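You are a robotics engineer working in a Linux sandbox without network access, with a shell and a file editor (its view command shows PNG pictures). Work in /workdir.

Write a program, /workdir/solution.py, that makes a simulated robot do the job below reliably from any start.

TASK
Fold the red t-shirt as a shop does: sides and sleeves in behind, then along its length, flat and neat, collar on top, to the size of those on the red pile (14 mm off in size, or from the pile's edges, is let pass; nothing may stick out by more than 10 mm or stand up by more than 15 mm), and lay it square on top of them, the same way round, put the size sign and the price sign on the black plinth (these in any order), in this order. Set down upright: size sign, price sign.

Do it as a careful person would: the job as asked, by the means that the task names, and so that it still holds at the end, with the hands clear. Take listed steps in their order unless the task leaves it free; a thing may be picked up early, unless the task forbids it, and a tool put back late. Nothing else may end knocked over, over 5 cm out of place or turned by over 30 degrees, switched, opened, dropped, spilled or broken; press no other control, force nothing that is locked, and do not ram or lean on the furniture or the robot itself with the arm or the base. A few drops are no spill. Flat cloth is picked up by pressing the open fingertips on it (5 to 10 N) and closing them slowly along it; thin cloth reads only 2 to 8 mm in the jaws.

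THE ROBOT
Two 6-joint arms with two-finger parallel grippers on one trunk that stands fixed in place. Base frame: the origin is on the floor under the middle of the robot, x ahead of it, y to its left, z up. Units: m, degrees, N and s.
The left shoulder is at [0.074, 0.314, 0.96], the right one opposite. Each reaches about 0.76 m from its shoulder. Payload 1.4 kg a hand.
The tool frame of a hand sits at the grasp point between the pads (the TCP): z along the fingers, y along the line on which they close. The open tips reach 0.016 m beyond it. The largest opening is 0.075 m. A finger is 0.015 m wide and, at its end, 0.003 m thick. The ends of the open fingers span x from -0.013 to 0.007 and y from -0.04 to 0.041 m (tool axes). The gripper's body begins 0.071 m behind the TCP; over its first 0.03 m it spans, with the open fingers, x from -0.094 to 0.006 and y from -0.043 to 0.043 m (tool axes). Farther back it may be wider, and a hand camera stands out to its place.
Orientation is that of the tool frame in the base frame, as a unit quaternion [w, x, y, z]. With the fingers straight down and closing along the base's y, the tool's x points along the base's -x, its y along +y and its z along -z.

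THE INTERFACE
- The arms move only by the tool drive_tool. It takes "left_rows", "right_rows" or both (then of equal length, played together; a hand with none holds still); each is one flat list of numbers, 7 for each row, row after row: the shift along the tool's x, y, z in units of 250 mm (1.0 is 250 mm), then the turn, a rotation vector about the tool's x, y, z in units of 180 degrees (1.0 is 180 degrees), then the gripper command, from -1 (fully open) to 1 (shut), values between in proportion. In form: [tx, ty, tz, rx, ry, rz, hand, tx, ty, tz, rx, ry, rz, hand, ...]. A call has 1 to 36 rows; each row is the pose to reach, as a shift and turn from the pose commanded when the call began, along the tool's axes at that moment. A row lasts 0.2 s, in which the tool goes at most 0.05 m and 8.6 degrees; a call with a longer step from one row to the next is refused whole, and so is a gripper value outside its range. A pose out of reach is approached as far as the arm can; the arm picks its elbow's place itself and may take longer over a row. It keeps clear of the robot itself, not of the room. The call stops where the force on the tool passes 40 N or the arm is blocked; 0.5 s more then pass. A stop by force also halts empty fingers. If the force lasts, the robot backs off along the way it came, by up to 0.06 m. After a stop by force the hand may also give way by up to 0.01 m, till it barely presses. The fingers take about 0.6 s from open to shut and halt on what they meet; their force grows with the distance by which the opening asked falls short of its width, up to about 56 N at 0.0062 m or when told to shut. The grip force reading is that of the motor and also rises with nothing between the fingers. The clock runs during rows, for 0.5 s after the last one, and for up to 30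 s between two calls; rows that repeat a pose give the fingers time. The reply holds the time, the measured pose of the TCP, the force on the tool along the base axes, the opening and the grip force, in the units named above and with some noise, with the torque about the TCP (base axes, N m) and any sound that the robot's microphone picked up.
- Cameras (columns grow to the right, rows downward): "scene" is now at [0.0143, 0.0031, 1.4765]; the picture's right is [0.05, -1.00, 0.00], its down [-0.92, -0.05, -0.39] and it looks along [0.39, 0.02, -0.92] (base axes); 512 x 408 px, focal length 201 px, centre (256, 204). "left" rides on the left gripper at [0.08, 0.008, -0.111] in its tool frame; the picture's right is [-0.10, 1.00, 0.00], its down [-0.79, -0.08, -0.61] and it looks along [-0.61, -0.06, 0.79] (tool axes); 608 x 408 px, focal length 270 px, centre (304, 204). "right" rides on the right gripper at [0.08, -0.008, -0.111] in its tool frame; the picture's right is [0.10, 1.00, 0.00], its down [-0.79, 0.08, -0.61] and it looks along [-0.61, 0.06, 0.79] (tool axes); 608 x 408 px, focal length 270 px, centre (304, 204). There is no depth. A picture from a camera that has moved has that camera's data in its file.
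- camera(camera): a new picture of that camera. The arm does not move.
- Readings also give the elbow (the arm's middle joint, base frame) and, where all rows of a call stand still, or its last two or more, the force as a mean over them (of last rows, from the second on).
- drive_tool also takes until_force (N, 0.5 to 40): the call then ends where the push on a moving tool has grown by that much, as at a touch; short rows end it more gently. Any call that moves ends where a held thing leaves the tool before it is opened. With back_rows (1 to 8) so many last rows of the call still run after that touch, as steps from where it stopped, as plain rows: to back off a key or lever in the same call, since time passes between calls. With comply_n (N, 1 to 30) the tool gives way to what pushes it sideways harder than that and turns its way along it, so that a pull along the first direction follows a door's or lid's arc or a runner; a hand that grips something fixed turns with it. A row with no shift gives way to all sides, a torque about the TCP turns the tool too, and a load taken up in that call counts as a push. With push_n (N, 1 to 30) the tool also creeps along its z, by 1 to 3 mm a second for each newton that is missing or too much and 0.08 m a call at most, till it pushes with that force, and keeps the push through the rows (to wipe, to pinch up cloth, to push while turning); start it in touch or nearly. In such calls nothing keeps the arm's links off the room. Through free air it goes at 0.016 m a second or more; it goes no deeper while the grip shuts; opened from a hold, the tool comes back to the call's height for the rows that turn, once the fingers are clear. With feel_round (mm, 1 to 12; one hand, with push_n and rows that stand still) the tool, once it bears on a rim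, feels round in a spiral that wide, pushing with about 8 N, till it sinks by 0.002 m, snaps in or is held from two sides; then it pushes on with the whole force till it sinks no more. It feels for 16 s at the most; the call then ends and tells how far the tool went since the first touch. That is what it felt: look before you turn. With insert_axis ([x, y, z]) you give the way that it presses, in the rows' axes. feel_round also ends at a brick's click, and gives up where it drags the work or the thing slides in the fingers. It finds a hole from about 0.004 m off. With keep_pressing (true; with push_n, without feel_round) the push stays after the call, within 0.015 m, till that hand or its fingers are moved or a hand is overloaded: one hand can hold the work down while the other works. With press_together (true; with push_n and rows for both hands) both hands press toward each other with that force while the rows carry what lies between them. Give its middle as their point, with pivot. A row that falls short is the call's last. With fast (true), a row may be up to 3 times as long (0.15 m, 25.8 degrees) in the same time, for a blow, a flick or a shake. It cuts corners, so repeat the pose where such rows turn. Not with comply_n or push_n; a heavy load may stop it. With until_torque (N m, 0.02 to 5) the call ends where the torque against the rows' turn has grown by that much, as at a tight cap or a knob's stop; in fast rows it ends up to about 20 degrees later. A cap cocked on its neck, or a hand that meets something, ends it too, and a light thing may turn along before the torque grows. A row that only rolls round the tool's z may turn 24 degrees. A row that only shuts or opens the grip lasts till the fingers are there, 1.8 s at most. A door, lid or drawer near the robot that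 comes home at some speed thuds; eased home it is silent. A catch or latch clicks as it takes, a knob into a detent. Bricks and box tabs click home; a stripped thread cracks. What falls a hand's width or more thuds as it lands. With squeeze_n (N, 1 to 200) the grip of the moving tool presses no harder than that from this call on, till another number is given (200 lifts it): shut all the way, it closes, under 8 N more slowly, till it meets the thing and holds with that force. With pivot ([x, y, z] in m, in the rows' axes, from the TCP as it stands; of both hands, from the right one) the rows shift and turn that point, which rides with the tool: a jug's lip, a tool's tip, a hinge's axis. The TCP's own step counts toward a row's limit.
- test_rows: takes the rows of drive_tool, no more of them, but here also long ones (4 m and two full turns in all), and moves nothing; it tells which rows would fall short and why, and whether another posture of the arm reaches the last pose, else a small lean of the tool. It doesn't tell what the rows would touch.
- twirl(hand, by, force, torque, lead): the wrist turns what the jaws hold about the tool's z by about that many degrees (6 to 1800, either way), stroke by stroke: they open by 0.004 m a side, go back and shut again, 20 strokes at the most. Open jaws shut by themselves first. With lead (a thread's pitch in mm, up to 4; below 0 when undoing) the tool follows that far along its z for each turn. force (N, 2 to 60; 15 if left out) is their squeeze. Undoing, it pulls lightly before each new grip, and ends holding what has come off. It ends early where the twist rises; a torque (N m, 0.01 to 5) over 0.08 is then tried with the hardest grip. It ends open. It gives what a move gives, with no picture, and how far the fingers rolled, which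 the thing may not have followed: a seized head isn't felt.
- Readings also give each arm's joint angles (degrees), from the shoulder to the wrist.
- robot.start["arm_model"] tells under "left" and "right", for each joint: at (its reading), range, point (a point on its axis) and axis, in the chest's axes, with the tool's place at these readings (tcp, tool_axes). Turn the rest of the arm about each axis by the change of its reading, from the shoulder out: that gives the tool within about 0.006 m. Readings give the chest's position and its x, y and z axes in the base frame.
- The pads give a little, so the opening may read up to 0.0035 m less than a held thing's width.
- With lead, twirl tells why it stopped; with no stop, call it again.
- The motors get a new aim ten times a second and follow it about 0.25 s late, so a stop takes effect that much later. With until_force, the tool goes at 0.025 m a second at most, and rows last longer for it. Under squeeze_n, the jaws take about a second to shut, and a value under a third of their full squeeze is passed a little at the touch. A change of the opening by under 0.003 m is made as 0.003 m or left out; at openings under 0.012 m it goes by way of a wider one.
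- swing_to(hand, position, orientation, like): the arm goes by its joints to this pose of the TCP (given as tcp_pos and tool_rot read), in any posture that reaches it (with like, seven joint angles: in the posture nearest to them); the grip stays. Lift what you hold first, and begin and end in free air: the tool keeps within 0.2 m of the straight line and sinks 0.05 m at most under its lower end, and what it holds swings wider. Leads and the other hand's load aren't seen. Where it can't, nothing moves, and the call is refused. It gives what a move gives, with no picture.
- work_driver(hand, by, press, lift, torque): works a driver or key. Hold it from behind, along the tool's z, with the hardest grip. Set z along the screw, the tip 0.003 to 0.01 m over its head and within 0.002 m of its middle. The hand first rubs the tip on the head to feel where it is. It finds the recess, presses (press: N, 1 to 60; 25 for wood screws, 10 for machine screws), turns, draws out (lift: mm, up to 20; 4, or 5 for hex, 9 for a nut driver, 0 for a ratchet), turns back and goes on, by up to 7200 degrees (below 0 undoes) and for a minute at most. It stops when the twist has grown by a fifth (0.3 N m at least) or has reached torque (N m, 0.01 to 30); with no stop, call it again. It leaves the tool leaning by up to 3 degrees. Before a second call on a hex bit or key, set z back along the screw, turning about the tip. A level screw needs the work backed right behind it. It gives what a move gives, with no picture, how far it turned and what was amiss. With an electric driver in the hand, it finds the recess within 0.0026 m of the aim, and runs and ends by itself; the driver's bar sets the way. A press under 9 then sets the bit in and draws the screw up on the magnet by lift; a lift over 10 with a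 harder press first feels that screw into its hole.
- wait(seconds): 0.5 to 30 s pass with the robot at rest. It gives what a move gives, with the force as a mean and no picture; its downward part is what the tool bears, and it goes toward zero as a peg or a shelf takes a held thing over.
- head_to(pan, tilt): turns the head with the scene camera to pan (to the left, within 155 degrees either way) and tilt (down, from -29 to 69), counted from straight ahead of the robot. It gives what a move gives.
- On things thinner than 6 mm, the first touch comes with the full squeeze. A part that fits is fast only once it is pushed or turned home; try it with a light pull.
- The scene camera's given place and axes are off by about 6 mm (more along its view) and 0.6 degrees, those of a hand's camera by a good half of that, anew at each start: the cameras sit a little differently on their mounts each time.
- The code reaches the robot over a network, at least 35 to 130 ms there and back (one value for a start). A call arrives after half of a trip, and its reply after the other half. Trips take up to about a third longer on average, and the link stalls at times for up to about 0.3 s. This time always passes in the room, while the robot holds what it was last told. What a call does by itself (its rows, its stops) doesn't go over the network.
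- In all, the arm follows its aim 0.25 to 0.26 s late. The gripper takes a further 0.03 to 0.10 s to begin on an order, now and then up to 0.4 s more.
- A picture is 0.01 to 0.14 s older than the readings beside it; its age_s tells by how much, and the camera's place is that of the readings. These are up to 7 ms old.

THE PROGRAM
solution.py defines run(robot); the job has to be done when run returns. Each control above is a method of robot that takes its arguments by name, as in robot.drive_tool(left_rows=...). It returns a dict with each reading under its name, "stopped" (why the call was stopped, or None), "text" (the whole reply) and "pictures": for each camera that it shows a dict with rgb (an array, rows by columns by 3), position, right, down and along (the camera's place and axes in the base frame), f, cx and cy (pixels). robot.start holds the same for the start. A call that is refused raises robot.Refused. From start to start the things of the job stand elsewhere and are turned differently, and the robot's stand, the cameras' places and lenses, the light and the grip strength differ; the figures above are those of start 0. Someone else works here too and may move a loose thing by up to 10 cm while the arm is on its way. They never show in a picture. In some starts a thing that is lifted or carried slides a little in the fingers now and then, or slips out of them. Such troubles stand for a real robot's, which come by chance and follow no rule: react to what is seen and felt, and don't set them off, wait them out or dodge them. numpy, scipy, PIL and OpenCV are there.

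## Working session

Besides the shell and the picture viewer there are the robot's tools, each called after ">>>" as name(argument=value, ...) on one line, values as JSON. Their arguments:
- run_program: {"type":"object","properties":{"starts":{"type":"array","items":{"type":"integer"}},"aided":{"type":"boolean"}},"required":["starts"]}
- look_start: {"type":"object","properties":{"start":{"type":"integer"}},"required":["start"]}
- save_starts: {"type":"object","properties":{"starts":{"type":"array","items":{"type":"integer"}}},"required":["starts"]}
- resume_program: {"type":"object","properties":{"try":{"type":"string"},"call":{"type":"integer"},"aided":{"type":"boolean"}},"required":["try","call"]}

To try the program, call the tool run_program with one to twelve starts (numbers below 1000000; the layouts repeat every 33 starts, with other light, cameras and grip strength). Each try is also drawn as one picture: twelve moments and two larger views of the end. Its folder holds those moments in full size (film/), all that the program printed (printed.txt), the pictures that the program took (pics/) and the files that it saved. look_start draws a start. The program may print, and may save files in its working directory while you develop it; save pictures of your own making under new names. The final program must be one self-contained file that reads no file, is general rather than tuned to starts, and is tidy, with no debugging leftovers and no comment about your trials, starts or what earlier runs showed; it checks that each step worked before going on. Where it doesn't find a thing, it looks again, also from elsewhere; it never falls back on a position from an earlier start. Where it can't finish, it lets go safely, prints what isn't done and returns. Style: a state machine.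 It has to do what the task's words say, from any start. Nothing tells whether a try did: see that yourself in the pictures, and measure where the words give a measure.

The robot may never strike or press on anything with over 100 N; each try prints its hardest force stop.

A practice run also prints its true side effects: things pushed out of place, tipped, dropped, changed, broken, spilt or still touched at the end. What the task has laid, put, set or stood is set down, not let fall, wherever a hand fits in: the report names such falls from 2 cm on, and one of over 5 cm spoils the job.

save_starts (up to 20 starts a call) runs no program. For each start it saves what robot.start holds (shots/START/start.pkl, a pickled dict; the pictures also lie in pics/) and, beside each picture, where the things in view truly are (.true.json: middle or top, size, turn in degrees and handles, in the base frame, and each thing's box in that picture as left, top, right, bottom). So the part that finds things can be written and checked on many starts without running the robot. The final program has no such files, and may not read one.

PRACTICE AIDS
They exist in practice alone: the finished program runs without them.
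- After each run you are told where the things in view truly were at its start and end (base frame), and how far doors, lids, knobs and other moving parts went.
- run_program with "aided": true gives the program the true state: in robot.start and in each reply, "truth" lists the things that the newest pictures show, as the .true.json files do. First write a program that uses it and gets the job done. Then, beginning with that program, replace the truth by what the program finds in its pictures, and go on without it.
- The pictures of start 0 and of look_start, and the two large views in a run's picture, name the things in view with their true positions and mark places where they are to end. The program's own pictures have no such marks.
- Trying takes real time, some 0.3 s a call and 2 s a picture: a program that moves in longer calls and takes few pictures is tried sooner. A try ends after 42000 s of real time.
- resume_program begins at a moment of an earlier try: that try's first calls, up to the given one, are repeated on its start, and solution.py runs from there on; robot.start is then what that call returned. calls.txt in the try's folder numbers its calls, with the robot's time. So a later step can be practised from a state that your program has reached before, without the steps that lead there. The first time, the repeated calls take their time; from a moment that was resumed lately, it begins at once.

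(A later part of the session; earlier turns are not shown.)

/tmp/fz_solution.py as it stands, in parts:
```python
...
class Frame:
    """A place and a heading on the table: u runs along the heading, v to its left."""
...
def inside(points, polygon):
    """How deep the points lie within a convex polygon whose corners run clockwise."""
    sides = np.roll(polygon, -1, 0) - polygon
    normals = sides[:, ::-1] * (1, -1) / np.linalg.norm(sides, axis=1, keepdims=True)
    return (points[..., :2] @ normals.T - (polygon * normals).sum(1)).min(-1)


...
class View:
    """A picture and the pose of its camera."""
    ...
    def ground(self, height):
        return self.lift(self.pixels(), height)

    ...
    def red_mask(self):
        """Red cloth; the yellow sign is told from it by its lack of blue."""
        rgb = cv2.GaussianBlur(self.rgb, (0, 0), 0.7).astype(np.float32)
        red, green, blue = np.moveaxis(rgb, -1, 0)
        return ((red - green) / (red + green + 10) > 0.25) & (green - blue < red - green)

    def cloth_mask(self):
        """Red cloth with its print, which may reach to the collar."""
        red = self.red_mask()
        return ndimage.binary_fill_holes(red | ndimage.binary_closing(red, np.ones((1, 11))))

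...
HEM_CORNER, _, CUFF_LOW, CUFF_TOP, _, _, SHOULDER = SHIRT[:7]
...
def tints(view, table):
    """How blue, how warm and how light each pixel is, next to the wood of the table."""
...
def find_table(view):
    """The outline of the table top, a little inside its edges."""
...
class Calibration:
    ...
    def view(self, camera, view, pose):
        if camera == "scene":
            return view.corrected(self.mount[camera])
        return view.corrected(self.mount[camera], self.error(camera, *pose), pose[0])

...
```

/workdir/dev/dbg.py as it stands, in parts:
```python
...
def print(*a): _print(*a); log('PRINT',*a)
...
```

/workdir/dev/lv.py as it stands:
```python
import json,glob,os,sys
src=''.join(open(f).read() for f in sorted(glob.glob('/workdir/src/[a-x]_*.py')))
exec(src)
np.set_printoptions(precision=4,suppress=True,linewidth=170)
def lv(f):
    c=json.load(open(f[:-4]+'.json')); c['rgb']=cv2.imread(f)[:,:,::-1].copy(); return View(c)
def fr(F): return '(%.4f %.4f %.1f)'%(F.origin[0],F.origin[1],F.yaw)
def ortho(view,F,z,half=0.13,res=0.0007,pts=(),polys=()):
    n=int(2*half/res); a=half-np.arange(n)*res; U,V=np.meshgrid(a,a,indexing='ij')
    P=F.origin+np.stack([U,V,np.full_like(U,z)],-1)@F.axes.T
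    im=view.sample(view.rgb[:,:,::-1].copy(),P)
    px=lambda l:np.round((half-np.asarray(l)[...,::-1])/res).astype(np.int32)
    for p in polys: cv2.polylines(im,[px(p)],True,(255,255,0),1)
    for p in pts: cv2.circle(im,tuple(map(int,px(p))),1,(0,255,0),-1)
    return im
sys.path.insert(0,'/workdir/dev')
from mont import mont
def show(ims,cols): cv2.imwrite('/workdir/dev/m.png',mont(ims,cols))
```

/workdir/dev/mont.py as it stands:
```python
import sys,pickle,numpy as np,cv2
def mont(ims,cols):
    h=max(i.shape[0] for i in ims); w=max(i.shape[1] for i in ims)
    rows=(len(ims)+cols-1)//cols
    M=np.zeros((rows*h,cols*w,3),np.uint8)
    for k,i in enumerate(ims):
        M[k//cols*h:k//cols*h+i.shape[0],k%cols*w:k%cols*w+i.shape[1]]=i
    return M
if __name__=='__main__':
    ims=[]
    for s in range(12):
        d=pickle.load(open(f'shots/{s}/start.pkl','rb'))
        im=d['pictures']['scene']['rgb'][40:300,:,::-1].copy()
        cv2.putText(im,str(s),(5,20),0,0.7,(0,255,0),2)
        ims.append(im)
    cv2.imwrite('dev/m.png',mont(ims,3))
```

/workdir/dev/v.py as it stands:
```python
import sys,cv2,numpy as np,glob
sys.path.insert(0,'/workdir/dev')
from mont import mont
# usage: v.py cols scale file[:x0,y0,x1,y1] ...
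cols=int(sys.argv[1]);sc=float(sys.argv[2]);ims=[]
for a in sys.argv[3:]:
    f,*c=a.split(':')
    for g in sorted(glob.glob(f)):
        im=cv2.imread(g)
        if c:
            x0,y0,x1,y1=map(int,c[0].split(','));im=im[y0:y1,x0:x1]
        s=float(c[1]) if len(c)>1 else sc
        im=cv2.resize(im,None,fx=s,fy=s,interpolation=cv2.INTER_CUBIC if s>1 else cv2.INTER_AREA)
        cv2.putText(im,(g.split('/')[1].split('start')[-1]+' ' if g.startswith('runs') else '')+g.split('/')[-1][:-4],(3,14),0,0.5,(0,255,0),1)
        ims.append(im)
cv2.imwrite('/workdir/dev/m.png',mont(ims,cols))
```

>>> run_program(starts=[10012,10006,10027,2284,2295,10024,2246,2237,2343,2350,2357,2364], aided=true)

```text
start 10012: the program ran to its end; ended at 237 s after 138 calls; force stops 0; side effects: none; picture: runs/079_start10012/film.png
truly, at the start (base frame, m): red t-shirt middle [0.573, -0.032, 0.742], its own corners (two of the hem, then the upper outer ends) [[0.416, -0.194, 0.742], [0.372, 0.072, 0.745], [0.626, 0.189, 0.743], [0.694, -0.224, 0.743]], the middle of its top edge [0.732, -0.006, 0.742], 100% lying open; size sign middle [0.374, 0.251, 0.761], turned -173.0 degrees; black plinth top [0.415, -0.39, 0.755], turned -90.0 degrees; price sign middle [0.435, 0.171, 0.761], turned -61.0 degrees
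truly, at the end (base frame, m): red t-shirt middle [0.573, -0.032, 0.742], its own corners (two of the hem, then the upper outer ends) [[0.416, -0.194, 0.742], [0.372, 0.072, 0.745], [0.626, 0.189, 0.743], [0.694, -0.224, 0.743]], the middle of its top edge [0.732, -0.006, 0.742], 100% lying open; size sign middle [0.392, 0.362, 0.761], turned 91.0 degrees; black plinth top [0.415, -0.39, 0.755], turned -90.0 degrees; price sign middle [0.542, 0.364, 0.761], turned 178.0 degrees

start 10006: the program ran to its end; ended at 222 s after 130 calls; force stops 0; side effects: none; picture: runs/079_start10006/film.png
truly, at the start (base frame, m): red t-shirt middle [0.538, -0.023, 0.742], its own corners (two of the hem, then the upper outer ends) [[0.35, -0.15, 0.742], [0.364, 0.119, 0.744], [0.635, 0.181, 0.743], [0.616, -0.236, 0.743]], the middle of its top edge [0.698, -0.031, 0.742], 100% lying open; size sign middle [0.366, 0.262, 0.761], turned 30.0 degrees; black plinth top [0.365, -0.44, 0.755], turned -90.0 degrees; price sign middle [0.405, 0.138, 0.761], turned 33.0 degrees; folded red t-shirt middle [0.583, -0.371, 0.77], turned -101.0 degrees; folded red t-shirt middle [0.58, -0.375, 0.75], turned -103.0 degrees
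truly, at the end (base frame, m): red t-shirt middle [0.538, -0.023, 0.742], its own corners (two of the hem, then the upper outer ends) [[0.35, -0.15, 0.742], [0.363, 0.118, 0.747], [0.635, 0.181, 0.743], [0.616, -0.236, 0.743]], the middle of its top edge [0.698, -0.031, 0.742], 100% lying open; size sign middle [0.336, 0.358, 0.761], turned -91.0 degrees; black plinth top [0.365, -0.44, 0.755], turned -90.0 degrees; price sign middle [0.546, 0.357, 0.761], turned 90.0 degrees

start 10027: the program ran to its end; ended at 211 s after 133 calls; force stops 0; side effects: none; picture: runs/079_start10027/film.png
truly, at the start (base frame, m): red t-shirt middle [0.491, -0.068, 0.742], its own corners (two of the hem, then the upper outer ends) [[0.327, -0.225, 0.742], [0.293, 0.042, 0.745], [0.551, 0.151, 0.743], [0.604, -0.264, 0.743]], the middle of its top edge [0.65, -0.047, 0.742], 100% lying open; size sign middle [0.331, 0.229, 0.761], turned -93.0 degrees; black plinth top [0.365, -0.44, 0.755], turned -90.0 degrees; price sign middle [0.479, 0.279, 0.761], turned 0.0 degrees; folded red t-shirt middle [0.594, -0.447, 0.77], turned -93.0 degrees; folded red t-shirt middle [0.591, -0.447, 0.75], turned -95.0 degrees
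truly, at the end (base frame, m): red t-shirt middle [0.491, -0.068, 0.742], its own corners (two of the hem, then the upper outer ends) [[0.327, -0.225, 0.742], [0.293, 0.042, 0.745], [0.551, 0.151, 0.743], [0.604, -0.264, 0.743]], the middle of its top edge [0.65, -0.047, 0.742], 100% lying open; size sign middle [0.353, 0.361, 0.761], turned 180.0 degrees; black plinth top [0.365, -0.44, 0.755], turned -90.0 degrees; price sign middle [0.355, 0.482, 0.761], turned -180.0 degrees

start 2284: the program ran to its end; ended at 223 s after 131 calls; force stops 0; side effects: none; picture: runs/079_start2284/film.png
truly, at the start (base frame, m): red t-shirt middle [0.538, -0.023, 0.742], its own corners (two of the hem, then the upper outer ends) [[0.35, -0.15, 0.742], [0.364, 0.119, 0.744], [0.635, 0.181, 0.743], [0.616, -0.236, 0.743]], the middle of its top edge [0.698, -0.031, 0.742], 100% lying open; size sign middle [0.366, 0.262, 0.761], turned 30.0 degrees; black plinth top [0.365, -0.44, 0.755], turned -90.0 degrees; price sign middle [0.405, 0.138, 0.761], turned 33.0 degrees; folded red t-shirt middle [0.583, -0.371, 0.77], turned -101.0 degrees; folded red t-shirt middle [0.58, -0.375, 0.75], turned -103.0 degrees
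truly, at the end (base frame, m): red t-shirt middle [0.538, -0.023, 0.742], its own corners (two of the hem, then the upper outer ends) [[0.35, -0.15, 0.742], [0.363, 0.118, 0.747], [0.635, 0.181, 0.743], [0.616, -0.236, 0.743]], the middle of its top edge [0.698, -0.031, 0.742], 100% lying open; size sign middle [0.338, 0.357, 0.761], turned 0.0 degrees; black plinth top [0.365, -0.44, 0.755], turned -90.0 degrees; price sign middle [0.545, 0.357, 0.761], turned 90.0 degrees

start 2295: the program ran to its end; ended at 209 s after 127 calls; force stops 0; side effects: none; picture: runs/079_start2295/film.png
truly, at the start (base frame, m): red t-shirt middle [0.509, -0.09, 0.742], its own corners (two of the hem, then the upper outer ends) [[0.317, -0.212, 0.742], [0.337, 0.057, 0.745], [0.611, 0.112, 0.743], [0.581, -0.305, 0.743]], the middle of its top edge [0.669, -0.102, 0.742], 100% lying open; size sign middle [0.367, 0.215, 0.761], turned 1.0 degrees; black plinth top [0.365, -0.44, 0.755], turned -90.0 degrees; price sign middle [0.372, 0.287, 0.761], turned 145.0 degrees; folded red t-shirt middle [0.52, -0.454, 0.77], turned -72.0 degrees; folded red t-shirt middle [0.517, -0.447, 0.75], turned -75.0 degrees
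truly, at the end (base frame, m): red t-shirt middle [0.509, -0.09, 0.742], its own corners (two of the hem, then the upper outer ends) [[0.317, -0.212, 0.742], [0.337, 0.057, 0.745], [0.611, 0.112, 0.743], [0.581, -0.305, 0.743]], the middle of its top edge [0.669, -0.102, 0.742], 100% lying open; size sign middle [0.551, 0.349, 0.761], turned 90.0 degrees; black plinth top [0.365, -0.44, 0.755], turned -90.0 degrees; price sign middle [0.341, 0.353, 0.761], turned 90.0 degrees; folded red t-shirt middle [0.52, -0.454, 0.77], turned -72.0 degrees; folded red t-shirt middle [0.517, -0.447, 0.75], turned -75.0 degrees
0 the left hand has no way to move the sign

start 10024: the program ran to its end; ended at 232 s after 141 calls; force stops 0; side effects: none; picture: runs/079_start10024/film.png
truly, at the start (base frame, m): red t-shirt middle [0.473, -0.074, 0.742], its own corners (two of the hem, then the upper outer ends) [[0.291, -0.209, 0.742], [0.29, 0.06, 0.745], [0.56, 0.135, 0.743], [0.561, -0.283, 0.743]], the middle of its top edge [0.633, -0.074, 0.742], 100% lying open; size sign middle [0.357, 0.118, 0.761], turned -39.0 degrees; black plinth top [0.315, -0.44, 0.755], turned -90.0 degrees; price sign middle [0.593, 0.217, 0.761], turned 30.0 degrees; folded red t-shirt middle [0.498, -0.396, 0.77], turned -60.0 degrees; folded red t-shirt middle [0.492, -0.393, 0.75], turned -63.0 degrees
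truly, at the end (base frame, m): red t-shirt middle [0.473, -0.074, 0.742], its own corners (two of the hem, then the upper outer ends) [[0.291, -0.209, 0.742], [0.29, 0.06, 0.745], [0.56, 0.135, 0.743], [0.561, -0.283, 0.743]], the middle of its top edge [0.633, -0.074, 0.742], 100% lying open; size sign middle [0.29, 0.362, 0.761], turned -89.0 degrees; black plinth top [0.315, -0.44, 0.755], turned -90.0 degrees; price sign middle [0.53, 0.366, 0.761], turned 91.0 degrees; folded red t-shirt middle [0.498, -0.396, 0.77], turned -60.0 degrees; folded red t-shirt middle [0.492, -0.393, 0.75], turned -63.0 degrees
clear_room: the price sign is not in view, or not upright

start 2246: the program ran to its end; ended at 185 s after 102 calls; force stops 0; side effects: none; picture: runs/079_start2246/film.png
truly, at the start (base frame, m): red t-shirt middle [0.473, 0.026, 0.742], its own corners (two of the hem, then the upper outer ends) [[0.303, -0.124, 0.742], [0.279, 0.144, 0.745], [0.541, 0.243, 0.743], [0.579, -0.174, 0.743]], the middle of its top edge [0.633, 0.041, 0.742], 100% lying open; size sign middle [0.25, 0.457, 0.761], turned -86.0 degrees; black plinth top [0.265, -0.34, 0.755], turned -90.0 degrees; price sign middle [0.262, 0.312, 0.761], turned 153.0 degrees
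truly, at the end (base frame, m): red t-shirt middle [0.473, 0.026, 0.742], its own corners (two of the hem, then the upper outer ends) [[0.303, -0.124, 0.742], [0.279, 0.144, 0.745], [0.541, 0.243, 0.743], [0.579, -0.174, 0.743]], the middle of its top edge [0.633, 0.041, 0.742], 100% lying open; size sign middle [0.293, 0.57, 0.761], turned 0.0 degrees; black plinth top [0.265, -0.34, 0.755], turned -90.0 degrees; price sign middle [0.296, 0.362, 0.761], turned 91.0 degrees

start 2237: the program ran to its end; ended at 229 s after 131 calls; force stops 0; side effects: none; picture: runs/079_start2237/film.png
truly, at the start (base frame, m): red t-shirt middle [0.438, -0.089, 0.742], its own corners (two of the hem, then the upper outer ends) [[0.24, -0.197, 0.742], [0.277, 0.07, 0.745], [0.554, 0.106, 0.743], [0.497, -0.308, 0.743]], the middle of its top edge [0.598, -0.111, 0.742], 100% lying open; size sign middle [0.375, 0.162, 0.761], turned -49.0 degrees; black plinth top [0.265, -0.49, 0.755], turned -90.0 degrees; price sign middle [0.565, 0.149, 0.761], turned 113.0 degrees; folded red t-shirt middle [0.442, -0.471, 0.77], turned -123.0 degrees; folded red t-shirt middle [0.44, -0.465, 0.75], turned -126.0 degrees
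truly, at the end (base frame, m): red t-shirt middle [0.438, -0.089, 0.742], its own corners (two of the hem, then the upper outer ends) [[0.24, -0.197, 0.742], [0.277, 0.07, 0.745], [0.554, 0.106, 0.743], [0.497, -0.308, 0.743]], the middle of its top edge [0.598, -0.111, 0.742], 100% lying open; size sign middle [0.543, 0.356, 0.761], turned 91.0 degrees; black plinth top [0.265, -0.49, 0.755], turned -90.0 degrees; price sign middle [0.307, 0.417, 0.761], turned -179.0 degrees; folded red t-shirt middle [0.442, -0.471, 0.77], turned -123.0 degrees; folded red t-shirt middle [0.44, -0.465, 0.75], turned -126.0 degrees

start 2343: the program ran to its end; ended at 195 s after 121 calls; force stops 0; side effects: none; picture: runs/079_start2343/film.png
truly, at the start (base frame, m): red t-shirt middle [0.572, 0.029, 0.742], its own corners (two of the hem, then the upper outer ends) [[0.392, -0.109, 0.742], [0.387, 0.16, 0.745], [0.655, 0.24, 0.743], [0.663, -0.179, 0.743]], the middle of its top edge [0.732, 0.032, 0.742], 100% lying open; size sign middle [0.403, 0.256, 0.761], turned -17.0 degrees; black plinth top [0.415, -0.34, 0.755], turned -90.0 degrees; price sign middle [0.531, 0.432, 0.761], turned -111.0 degrees; folded red t-shirt middle [0.573, -0.278, 0.77], turned -105.0 degrees
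truly, at the end (base frame, m): red t-shirt middle [0.572, 0.029, 0.742], its own corners (two of the hem, then the upper outer ends) [[0.392, -0.109, 0.742], [0.387, 0.16, 0.745], [0.655, 0.24, 0.743], [0.663, -0.179, 0.743]], the middle of its top edge [0.732, 0.032, 0.742], 100% lying open; size sign middle [0.541, 0.363, 0.761], turned 91.0 degrees; black plinth top [0.415, -0.34, 0.755], turned -90.0 degrees; price sign middle [0.449, 0.569, 0.761], turned -179.0 degrees

start 2350: the program ran to its end; ended at 114 s after 96 calls; force stops 0; side effects: none; picture: runs/079_start2350/film.png
truly, at the start (base frame, m): red t-shirt middle [0.538, -0.023, 0.742], its own corners (two of the hem, then the upper outer ends) [[0.35, -0.15, 0.742], [0.364, 0.119, 0.744], [0.635, 0.181, 0.743], [0.616, -0.236, 0.743]], the middle of its top edge [0.698, -0.031, 0.742], 100% lying open; size sign middle [0.366, 0.262, 0.761], turned 30.0 degrees; black plinth top [0.365, -0.44, 0.755], turned -90.0 degrees; price sign middle [0.405, 0.138, 0.761], turned 33.0 degrees; folded red t-shirt middle [0.583, -0.371, 0.77], turned -101.0 degrees; folded red t-shirt middle [0.58, -0.375, 0.75], turned -103.0 degrees
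truly, at the end (base frame, m): red t-shirt middle [0.538, -0.023, 0.742], its own corners (two of the hem, then the upper outer ends) [[0.35, -0.15, 0.742], [0.364, 0.119, 0.744], [0.635, 0.181, 0.743], [0.616, -0.236, 0.743]], the middle of its top edge [0.698, -0.031, 0.742], 100% lying open; size sign middle [0.366, 0.262, 0.761], turned 30.0 degrees; black plinth top [0.365, -0.44, 0.755], turned -90.0 degrees; price sign middle [0.405, 0.138, 0.761], turned 33.0 degrees
clear_room: the size sign is not in view, or not upright
clear_room: the size sign is not in view, or not upright
clear_room: the size sign is not in view, or not upright
clear_room: the size sign is not in view, or not upright
Not done: folding the t-shirt, laying it on the pile, standing the signs on the plinth

start 2357: the program ran to its end; ended at 226 s after 130 calls; force stops 0; side effects: none; picture: runs/079_start2357/film.png
truly, at the start (base frame, m): red t-shirt middle [0.523, -0.073, 0.742], its own corners (two of the hem, then the upper outer ends) [[0.335, -0.2, 0.742], [0.346, 0.069, 0.745], [0.619, 0.132, 0.743], [0.601, -0.286, 0.743]], the middle of its top edge [0.683, -0.08, 0.742], 100% lying open; size sign middle [0.335, 0.18, 0.761], turned 16.0 degrees; black plinth top [0.365, -0.44, 0.755], turned -90.0 degrees; price sign middle [0.546, 0.223, 0.761], turned -72.0 degrees; folded red t-shirt middle [0.573, -0.435, 0.77], turned -75.0 degrees; folded red t-shirt middle [0.57, -0.427, 0.75], turned -77.0 degrees
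truly, at the end (base frame, m): red t-shirt middle [0.523, -0.073, 0.742], its own corners (two of the hem, then the upper outer ends) [[0.335, -0.2, 0.742], [0.346, 0.069, 0.745], [0.619, 0.132, 0.743], [0.601, -0.286, 0.743]], the middle of its top edge [0.683, -0.08, 0.742], 100% lying open; size sign middle [0.34, 0.36, 0.761], turned -90.0 degrees; black plinth top [0.365, -0.44, 0.755], turned -90.0 degrees; price sign middle [0.552, 0.362, 0.761], turned 89.0 degrees

start 2364: the program ran to its end; ended at 209 s after 120 calls; force stops 0; side effects: none; picture: runs/079_start2364/film.png
truly, at the start (base frame, m): red t-shirt middle [0.547, -0.03, 0.742], its own corners (two of the hem, then the upper outer ends) [[0.382, -0.186, 0.742], [0.349, 0.081, 0.745], [0.608, 0.189, 0.743], [0.659, -0.226, 0.743]], the middle of its top edge [0.706, -0.01, 0.742], 100% lying open; size sign middle [0.392, 0.349, 0.761], turned -58.0 degrees; black plinth top [0.365, -0.39, 0.755], turned -90.0 degrees; price sign middle [0.339, 0.271, 0.761], turned 123.0 degrees; folded red t-shirt middle [0.546, -0.441, 0.77], turned -119.0 degrees; folded red t-shirt middle [0.543, -0.437, 0.75], turned -121.0 degrees
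truly, at the end (base frame, m): red t-shirt middle [0.547, -0.03, 0.742], its own corners (two of the hem, then the upper outer ends) [[0.382, -0.186, 0.742], [0.349, 0.081, 0.745], [0.608, 0.189, 0.743], [0.659, -0.226, 0.743]], the middle of its top edge [0.706, -0.01, 0.742], 100% lying open; size sign middle [0.333, 0.361, 0.761], turned -89.0 degrees; black plinth top [0.365, -0.39, 0.755], turned -90.0 degrees; price sign middle [0.334, 0.509, 0.761], turned 1.0 degrees; folded red t-shirt middle [0.546, -0.441, 0.77], turned -119.0 degrees
```

```bash
cd /workdir; for d in runs/079*; do echo -n "$d: "; grep CONTRAST $d/log.txt | awk '{printf "%.2f%s",$2,(NR%2?"/":" ")}'; echo; done; grep -E "pic|sign " runs/079_start2350/log.txt | head -14 | cut -c1-120;  grep -E "pic|sign |PRINT" runs/079_start10024/log.txt | grep -B6 PRINT | cut -c1-120
```

```text
runs/079_start10006: 0.16/0.17 0.50/0.50 0.15/0.16 0.52/0.52 0.15/0.19 0.49/0.49 
runs/079_start10012: 0.18/0.17 0.50/0.51 0.15/0.17 0.46/0.47 0.15/0.15 0.52/0.50 
runs/079_start10024: 0.49/0.49 0.18/0.19 0.15/0.18 0.50/0.50 0.17/0.19 0.44/0.42 
runs/079_start10027: 0.49/0.49 0.15/0.17 0.16/0.17 0.48/0.41 0.15/0.18 0.47/0.49 
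runs/079_start2237: 0.17/0.20 0.50/0.52 0.14/0.16 0.52/0.51 0.15/0.17 0.52/0.51 
runs/079_start2246: 0.17/0.19 0.47/0.46 0.19/0.20 0.46/0.48 
runs/079_start2284: 0.15/0.16 0.52/0.51 0.14/0.15 0.50/0.51 0.17/0.17 0.49/0.48 
runs/079_start2295: 0.49/0.50 0.16/0.17 0.52/0.51 0.15/0.16 0.50/0.50 
runs/079_start2343: 0.17/0.16 0.15/0.16 0.52/0.54 0.16/0.15 0.53/0.50 
runs/079_start2350: 
runs/079_start2357: 0.49/0.52 0.16/0.19 0.16/0.17 0.48/0.49 0.14/0.15 0.48/0.49 
runs/079_start2364: 0.48/0.48 0.16/0.16 0.50/0.49 0.15/0.16 0.50/0.49 
  pic v01_survey_s
  pic v02_survey_s
  pic v03_survey_s
  pic v04_survey_s
  pic v05_survey_s
  pic v06_clear_room_s
  pic v07_clear_room_s
  pic v08_clear_room_s
<run_path>.Failed: the size sign is not in view, or not upright
  TRUE clear_room size sign [0.366, 0.262, 0.761] 30.0 0
  TRUE clear_room price sign [0.405, 0.138, 0.761] 33.0 0
PRINT clear_room: the size sign is not in view, or not upright
  pic v09_clear_room_s
  pic v10_clear_room_s
  pic v07_clear_room_s
  sign price sign (0.5966 0.2124 31.6) 0.0 (array([ 4., -5.]), 2)
  pic v08_clear_room_l
<run_path>.Failed: the price sign is not in view, or not upright
  TRUE clear_room size sign [0.357, 0.118, 0.761] -39.0 0
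  TRUE clear_room price sign [0.538, 0.207, 0.761] 29.0 0
PRINT clear_room: the price sign is not in view, or not upright
```

```bash
cd /workdir && A=runs/079_start2350; python3 dev/v.py 3 1 $A/v06_clear_room_s.png "$A/v06_clear_room_s.png:120,170,222,238:6" "$A/v07_clear_room_s.png:110,190,212,258:6" "$A/v08_clear_room_s.png:170,120,272,188:6" runs/079_start10024/v08_clear_room_l.png
```

```text
(no output)
```

View /workdir/dev/m.png

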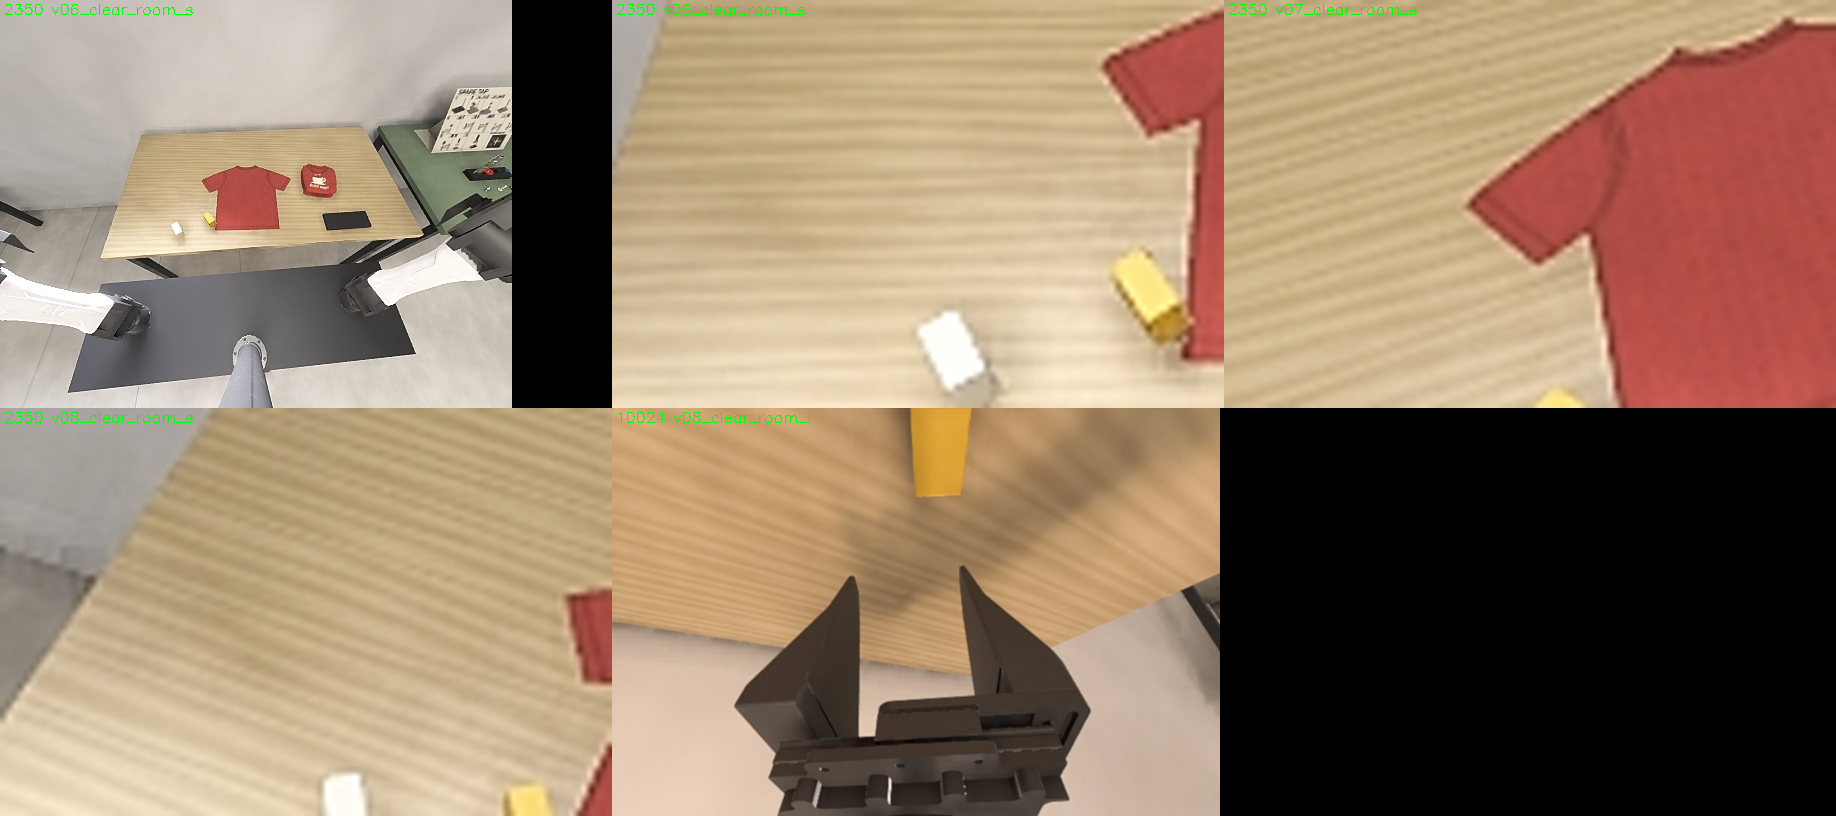

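```bash
cd /workdir && cat > dev/j5.py <<'E'
import sys,glob,json
sys.path.insert(0,'/workdir/dev')
from mont import mont
exec(''.join(open(f).read() for f in sorted(glob.glob('/workdir/src/[ab]_*.py'))))
def load(f):
    j=json.load(open(f[:-4]+'.json')); j['rgb']=cv2.imread(f)[:,:,::-1]; return View(j)
def jobstate(d):
    s=json.load(open(d+'/states.json'))[-1]['job']; F=s['plinth']['F']; return np.array(s['table']['A']),Frame(F[:2],F[2])
if __name__=='__main__':
    d='runs/079_start2350'; table,plinth=jobstate(d); view=load(d+'/v06_clear_room_s.png')
    blue,warm,light=tints(view,table)
    cloth = ndimage.binary_dilation(ndimage.binary_fill_holes(view.red_mask()))
    wood = ((np.abs(blue - 1) < 0.08) & (light > 0.5) & ~cloth).astype(np.float32)
    gloss = (cv2.blur(blue * wood, (81, 81)) + 0.02) / (cv2.blur(wood, (81, 81)) + 0.02)
    strength = np.clip((blue - gloss - 0.02) / 0.14, 0, 1) * np.clip((light - 0.45) / 0.2, 0, 1) * ~cloth
    g=lambda a:cv2.resize(cv2.applyColorMap((np.clip(a,0,1)*255).astype(np.uint8),cv2.COLORMAP_JET)[120:270,95:300],None,fx=4,fy=4,interpolation=0)
    cv2.imwrite('dev/m.png',mont([g((blue-0.9)/0.4),g((gloss-0.9)/0.4),g(strength),g(light/1.6)],2)); print(table)
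    np.set_printoptions(linewidth=200,precision=2); print(blue[229,160:195:2],gloss[229,177],light[229,160:195:2])
E
python3 dev/j5.py; ls shots | wc -l; ls dev/h*.py | tr '\n' ' '; grep -l "fit_sign\|find_sign" dev/h*.py
```

```text
[[ 0.97764611  0.54624712]
 [ 0.9583807  -0.74064779]
 [ 0.26123217 -0.73021114]
 [ 0.28049755  0.55668378]]
[1.11 1.1  1.1  1.1  1.1  1.1  1.16 1.26 1.28 1.28 1.27 1.14 1.1  1.1  1.1  1.12 1.12 1.13] 1.0378202 [1.24 1.24 1.23 1.23 1.22 1.21 1.2  1.45 1.45 1.45 1.41 1.04 1.13 1.13 1.18 1.23 1.26 1.28]
33
dev/h11.py dev/h12.py dev/h14.py dev/h15.py dev/h16.py dev/h17.py dev/h18.py dev/h19.py dev/h20.py dev/h21.py dev/h22.py dev/h23.py dev/h24.py dev/h25.py dev/h26.py dev/h27.py dev/h28.py dev/h29.py dev/h30.py dev/h31.py dev/h32.py dev/h33.py dev/h34.py dev/h35.py dev/h36.py dev/h37.py dev/h38.py dev/h39.py dev/h40.py dev/h41.py dev/h42.py dev/h43.py dev/h44.py dev/h45.py dev/h46.py dev/h47.py dev/h48.py dev/h49.py dev/h50.py dev/h51.py dev/h52.py dev/h53.py dev/h54.py dev/h55.py dev/h56.py dev/h57.py dev/h58.py dev/h59.py dev/h60.py dev/h9.py dev/handerr.py dev/h30.py
dev/h31.py
dev/h43.py
dev/h44.py
dev/h45.py
dev/h53.py
```

View /workdir/dev/m.png

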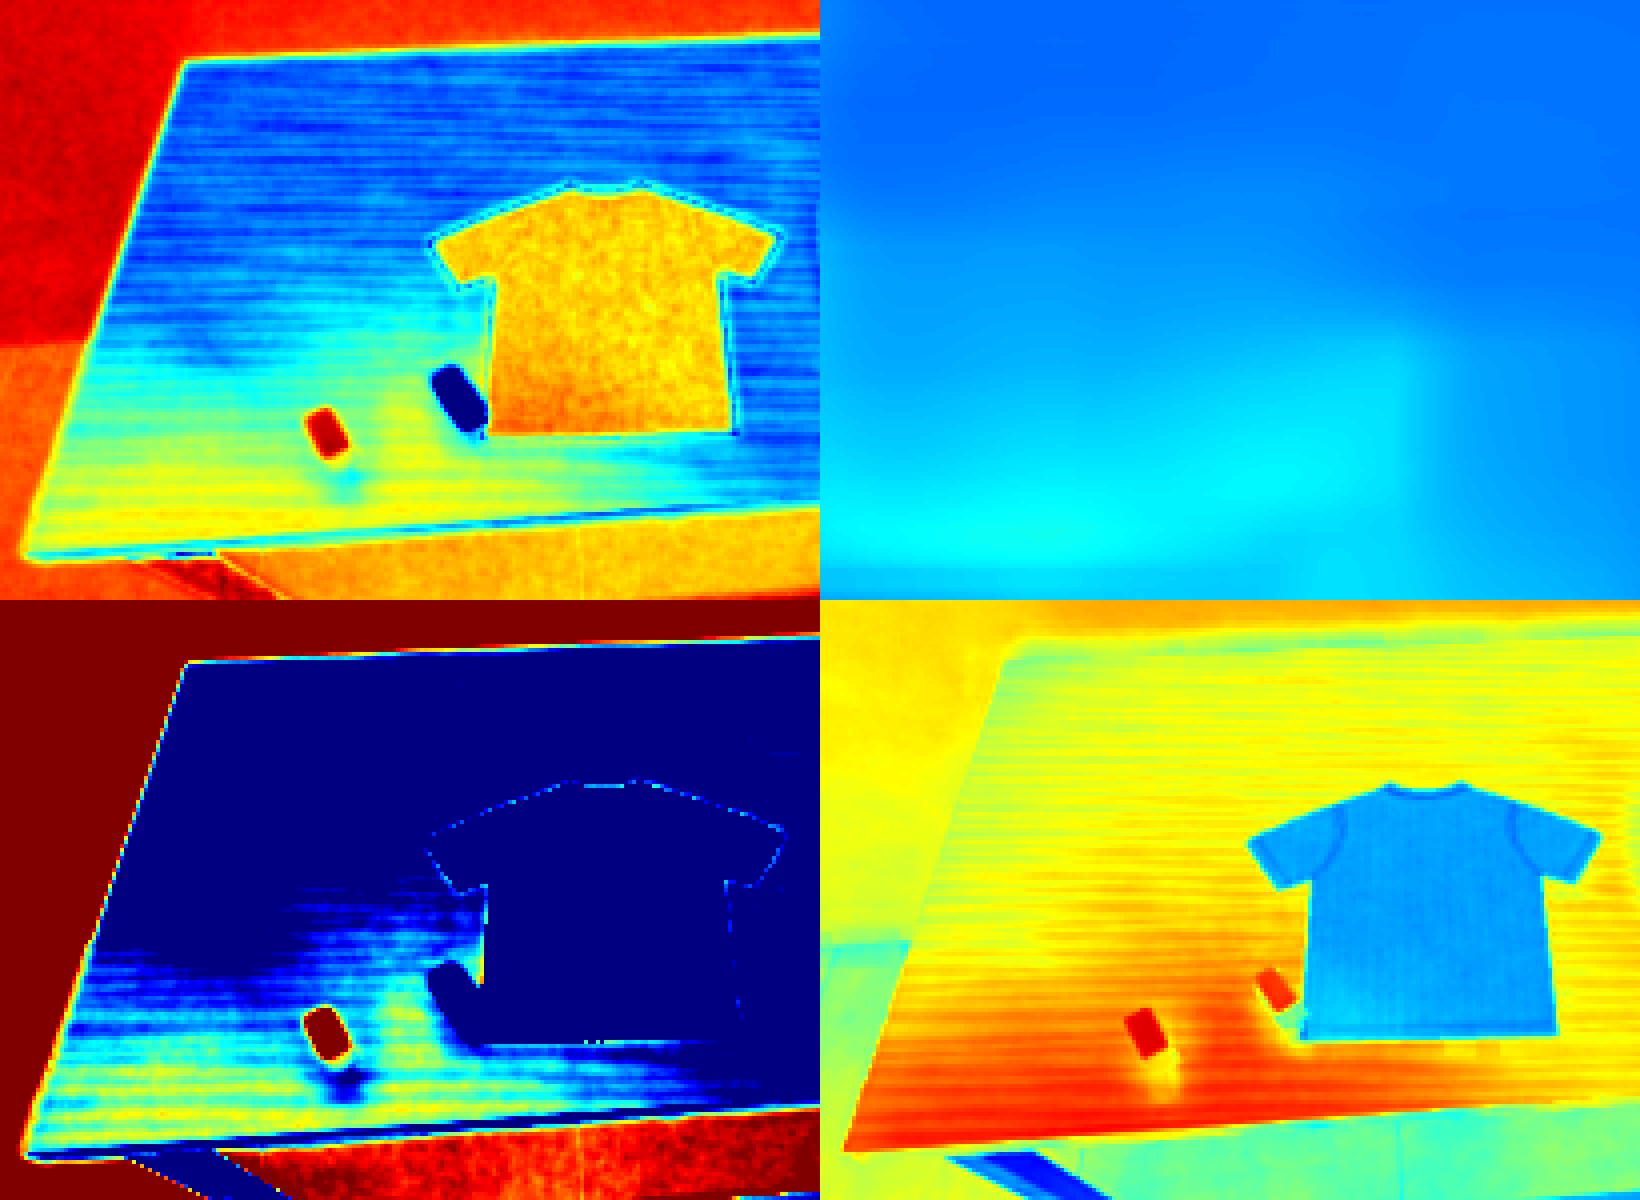

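>>> save_starts(starts=[3000,3001,3002,3003,3004,3005,3006,3007,3008,3009,3010,3011,3012,3013,3014,3015,3016,3017,3018,3019])

```text
shots/3000: start.pkl, pics/000_scene.true.json, pics/000_right.true.json, pics/000_left.true.json
shots/3001: start.pkl, pics/000_scene.true.json, pics/000_right.true.json, pics/000_left.true.json
shots/3002: start.pkl, pics/000_scene.true.json, pics/000_right.true.json, pics/000_left.true.json
shots/3003: start.pkl, pics/000_scene.true.json, pics/000_right.true.json, pics/000_left.true.json
shots/3004: start.pkl, pics/000_scene.true.json, pics/000_right.true.json, pics/000_left.true.json
shots/3005: start.pkl, pics/000_scene.true.json, pics/000_right.true.json, pics/000_left.true.json
shots/3006: start.pkl, pics/000_scene.true.json, pics/000_right.true.json, pics/000_left.true.json
shots/3007: start.pkl, pics/000_scene.true.json, pics/000_right.true.json, pics/000_left.true.json
shots/3008: start.pkl, pics/000_scene.true.json, pics/000_right.true.json, pics/000_left.true.json
shots/3009: start.pkl, pics/000_scene.true.json, pics/000_right.true.json, pics/000_left.true.json
shots/3010: start.pkl, pics/000_scene.true.json, pics/000_right.true.json, pics/000_left.true.json
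shots/3011: start.pkl, pics/000_scene.true.json, pics/000_right.true.json, pics/000_left.true.json
shots/3012: start.pkl, pics/000_scene.true.json, pics/000_right.true.json, pics/000_left.true.json
shots/3013: start.pkl, pics/000_scene.true.json, pics/000_right.true.json, pics/000_left.true.json
shots/3014: start.pkl, pics/000_scene.true.json, pics/000_right.true.json, pics/000_left.true.json
shots/3015: start.pkl, pics/000_scene.true.json, pics/000_right.true.json, pics/000_left.true.json
shots/3016: start.pkl, pics/000_scene.true.json, pics/000_right.true.json, pics/000_left.true.json
shots/3017: start.pkl, pics/000_scene.true.json, pics/000_right.true.json, pics/000_left.true.json
shots/3018: start.pkl, pics/000_scene.true.json, pics/000_right.true.json, pics/000_left.true.json
shots/3019: start.pkl, pics/000_scene.true.json, pics/000_right.true.json, pics/000_left.true.json
```

```bash
cd /workdir; cat dev/h45.py; cat dev/h53.py; ls shots/3000/pics; ls runs/*/states.json | wc -l;  ls runs | sed 's/.*start//' | sort -u | wc -l
```

```text
exec(open('/workdir/dev/lv.py').read())
import re,time
def dec(x): return Frame(x['F'][:2],x['F'][2]) if 'F' in x else np.array(x['A'])
T=[];M={};t=time.time()
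for d in sorted(glob.glob('runs/0[45]?_start*')):
    if not os.path.exists(d+'/states.json') or not os.path.exists(d+'/v03_survey_s.png'): continue
    J=json.load(open(d+'/states.json'))[-1]['job']; L=open(d+'/log.txt').read()
    tb=find_table(lv(d+'/v03_survey_s.png')); T.append((*tb.min(0),*tb.max(0),wrap(bearing(tb[1]-tb[0]),90)))
    if not J.get('plinth') or d<'runs/049': continue
    for f,n,x,y,a in re.findall(r'pic (v\d+_\w+_[lrs])\n  sign (\w+ sign) \((\S+) (\S+) (\S+)\)',L)+([('v38_place_signs_l','price sign',.635,.334,40)] if '2149' in d else []):
        if f[-1]=='s' and int(f[1:3])%3: continue
        m,b=fit_sign(lv(d+'/'+f+'.png'),tb,dec(J['plinth']),n,SIGN_SIZE)
        M.setdefault((n,f[-1]=='s'),[]).append(m)
        if b is None or b.frame.distance(Frame((float(x),float(y)),0))>0.003 or m>0.12: print(d,f,n,round(m,3),b and fr(b.frame),x,y,a)
print(len(T),np.percentile(T,(0,5,50,95,100),axis=0).round(3))
for k,m in M.items(): print(k,len(m),np.percentile(m,(50,95,100)))
print(time.time()-t)
exec(open('/workdir/dev/lv.py').read())
def dec(x):
    if isinstance(x,list): return [dec(v) for v in x]
    if isinstance(x,dict): return Frame(x['F'][:2],x['F'][2]) if 'F' in x else np.array(x['A']) if 'A' in x else {k:dec(v) for k,v in x['D'].items()}
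    return x
import re
if __name__=='__main__':
  for d in sorted(glob.glob('runs/%s_start*'%sys.argv[1])):
    try: J=json.load(open(d+'/states.json'))[-1]['job']
    except: continue
    table,plinth=dec(J['table']),dec(J['plinth']); L=open(d+'/log.txt').read(); o=''
    P=re.findall(r'pic (v\d+_place_signs_r)\n(?:  sign (\w+ sign))?',L); name=None
    for f,n in P:
        if n: name=n; continue
        v=lv(d+'/'+f+'.png'); m=[fit_sign(v,table,plinth,name,SIGN_SIZE[k])[0] for k in ([0,1,2],[2,1,0],[0,2,1])]
        o+=' | %s %s r=%.2f'%(name[0],np.round(m,3),m[0]/min(m[1:]))
    print(d[-4:],o)
000_left.json
000_left.png
000_left.true.json
000_right.json
000_right.png
000_right.true.json
000_scene.json
000_scene.png
000_scene.true.json
144
183
```

```bash
cd /workdir && cat dev/lv.py; cat > dev/j6.py <<'E'
exec(open('/workdir/dev/lv.py').read())
sys.path.insert(0,'dev')
from mont import mont
def scenes():
    S={}
    for d in sorted(glob.glob('runs/0[3-9]*_start*')):
        f=[f for f in sorted(glob.glob(d+'/pics/00[5-9]_scene.png'))]
        if f and os.path.exists(d+'/pics/000_scene.json') and len(glob.glob(d+'/pics/0[1-4]?_[lr]*.png'))>=14: S[d.split('start')[-1]]=f[0]
    return S
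if __name__=='__main__':
  R=[]
  for k,f in scenes().items():
    v=lv(f); 
    try: tb=find_table(v)
    except Failed: print('fail',f); continue
    blue,warm,light=tints(v,tb); m=(inside(v.ground(0),tb)>0.01)&~ndimage.binary_dilation(v.cloth_mask(),iterations=3)&(light>0.8)
    R.append((np.percentile(blue[m],96),np.percentile(light[m],96),np.percentile(warm[m],4),k,f))
  R.sort(reverse=True); print(len(R),[(round(float(a),2),round(float(b),2),round(float(c),2),k) for a,b,c,k,f in R[:16]],np.percentile([r[0] for r in R],(50,75,90)))
  cv2.imwrite('dev/m.png',mont([cv2.resize(cv2.imread(r[-1])[100:310,70:450],None,fx=1.2,fy=1.2) for r in R[:12]],4))
E
python3 dev/j6.py
```

```text
import json,glob,os,sys
src=''.join(open(f).read() for f in sorted(glob.glob('/workdir/src/[a-x]_*.py')))
exec(src)
np.set_printoptions(precision=4,suppress=True,linewidth=170)
def lv(f):
    c=json.load(open(f[:-4]+'.json')); c['rgb']=cv2.imread(f)[:,:,::-1].copy(); return View(c)
def fr(F): return '(%.4f %.4f %.1f)'%(F.origin[0],F.origin[1],F.yaw)
def ortho(view,F,z,half=0.13,res=0.0007,pts=(),polys=()):
    n=int(2*half/res); a=half-np.arange(n)*res; U,V=np.meshgrid(a,a,indexing='ij')
    P=F.origin+np.stack([U,V,np.full_like(U,z)],-1)@F.axes.T
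    im=view.sample(view.rgb[:,:,::-1].copy(),P)
    px=lambda l:np.round((half-np.asarray(l)[...,::-1])/res).astype(np.int32)
    for p in polys: cv2.polylines(im,[px(p)],True,(255,255,0),1)
    for p in pts: cv2.circle(im,tuple(map(int,px(p))),1,(0,255,0),-1)
    return im
sys.path.insert(0,'/workdir/dev')
from mont import mont
def show(ims,cols): cv2.imwrite('/workdir/dev/m.png',mont(ims,cols))
69 [(1.14, 1.31, 0.94, '2350'), (1.1, 1.19, 0.96, '2202'), (1.09, 1.2, 0.97, '2206'), (1.08, 1.1, 0.97, '10024'), (1.08, 1.22, 0.97, '2332'), (1.08, 1.15, 0.96, '10027'), (1.07, 1.26, 0.98, '2289'), (1.07, 1.15, 0.98, '10006'), (1.06, 1.1, 0.97, '2231'), (1.06, 1.14, 0.98, '2295'), (1.05, 1.22, 0.98, '2334'), (1.05, 1.19, 0.98, '2251'), (1.04, 1.19, 0.98, '2240'), (1.04, 1.09, 0.98, '2324'), (1.04, 1.11, 0.99, '2287'), (1.04, 1.14, 0.98, '2098')] [1.0286 1.0396 1.0706]
```

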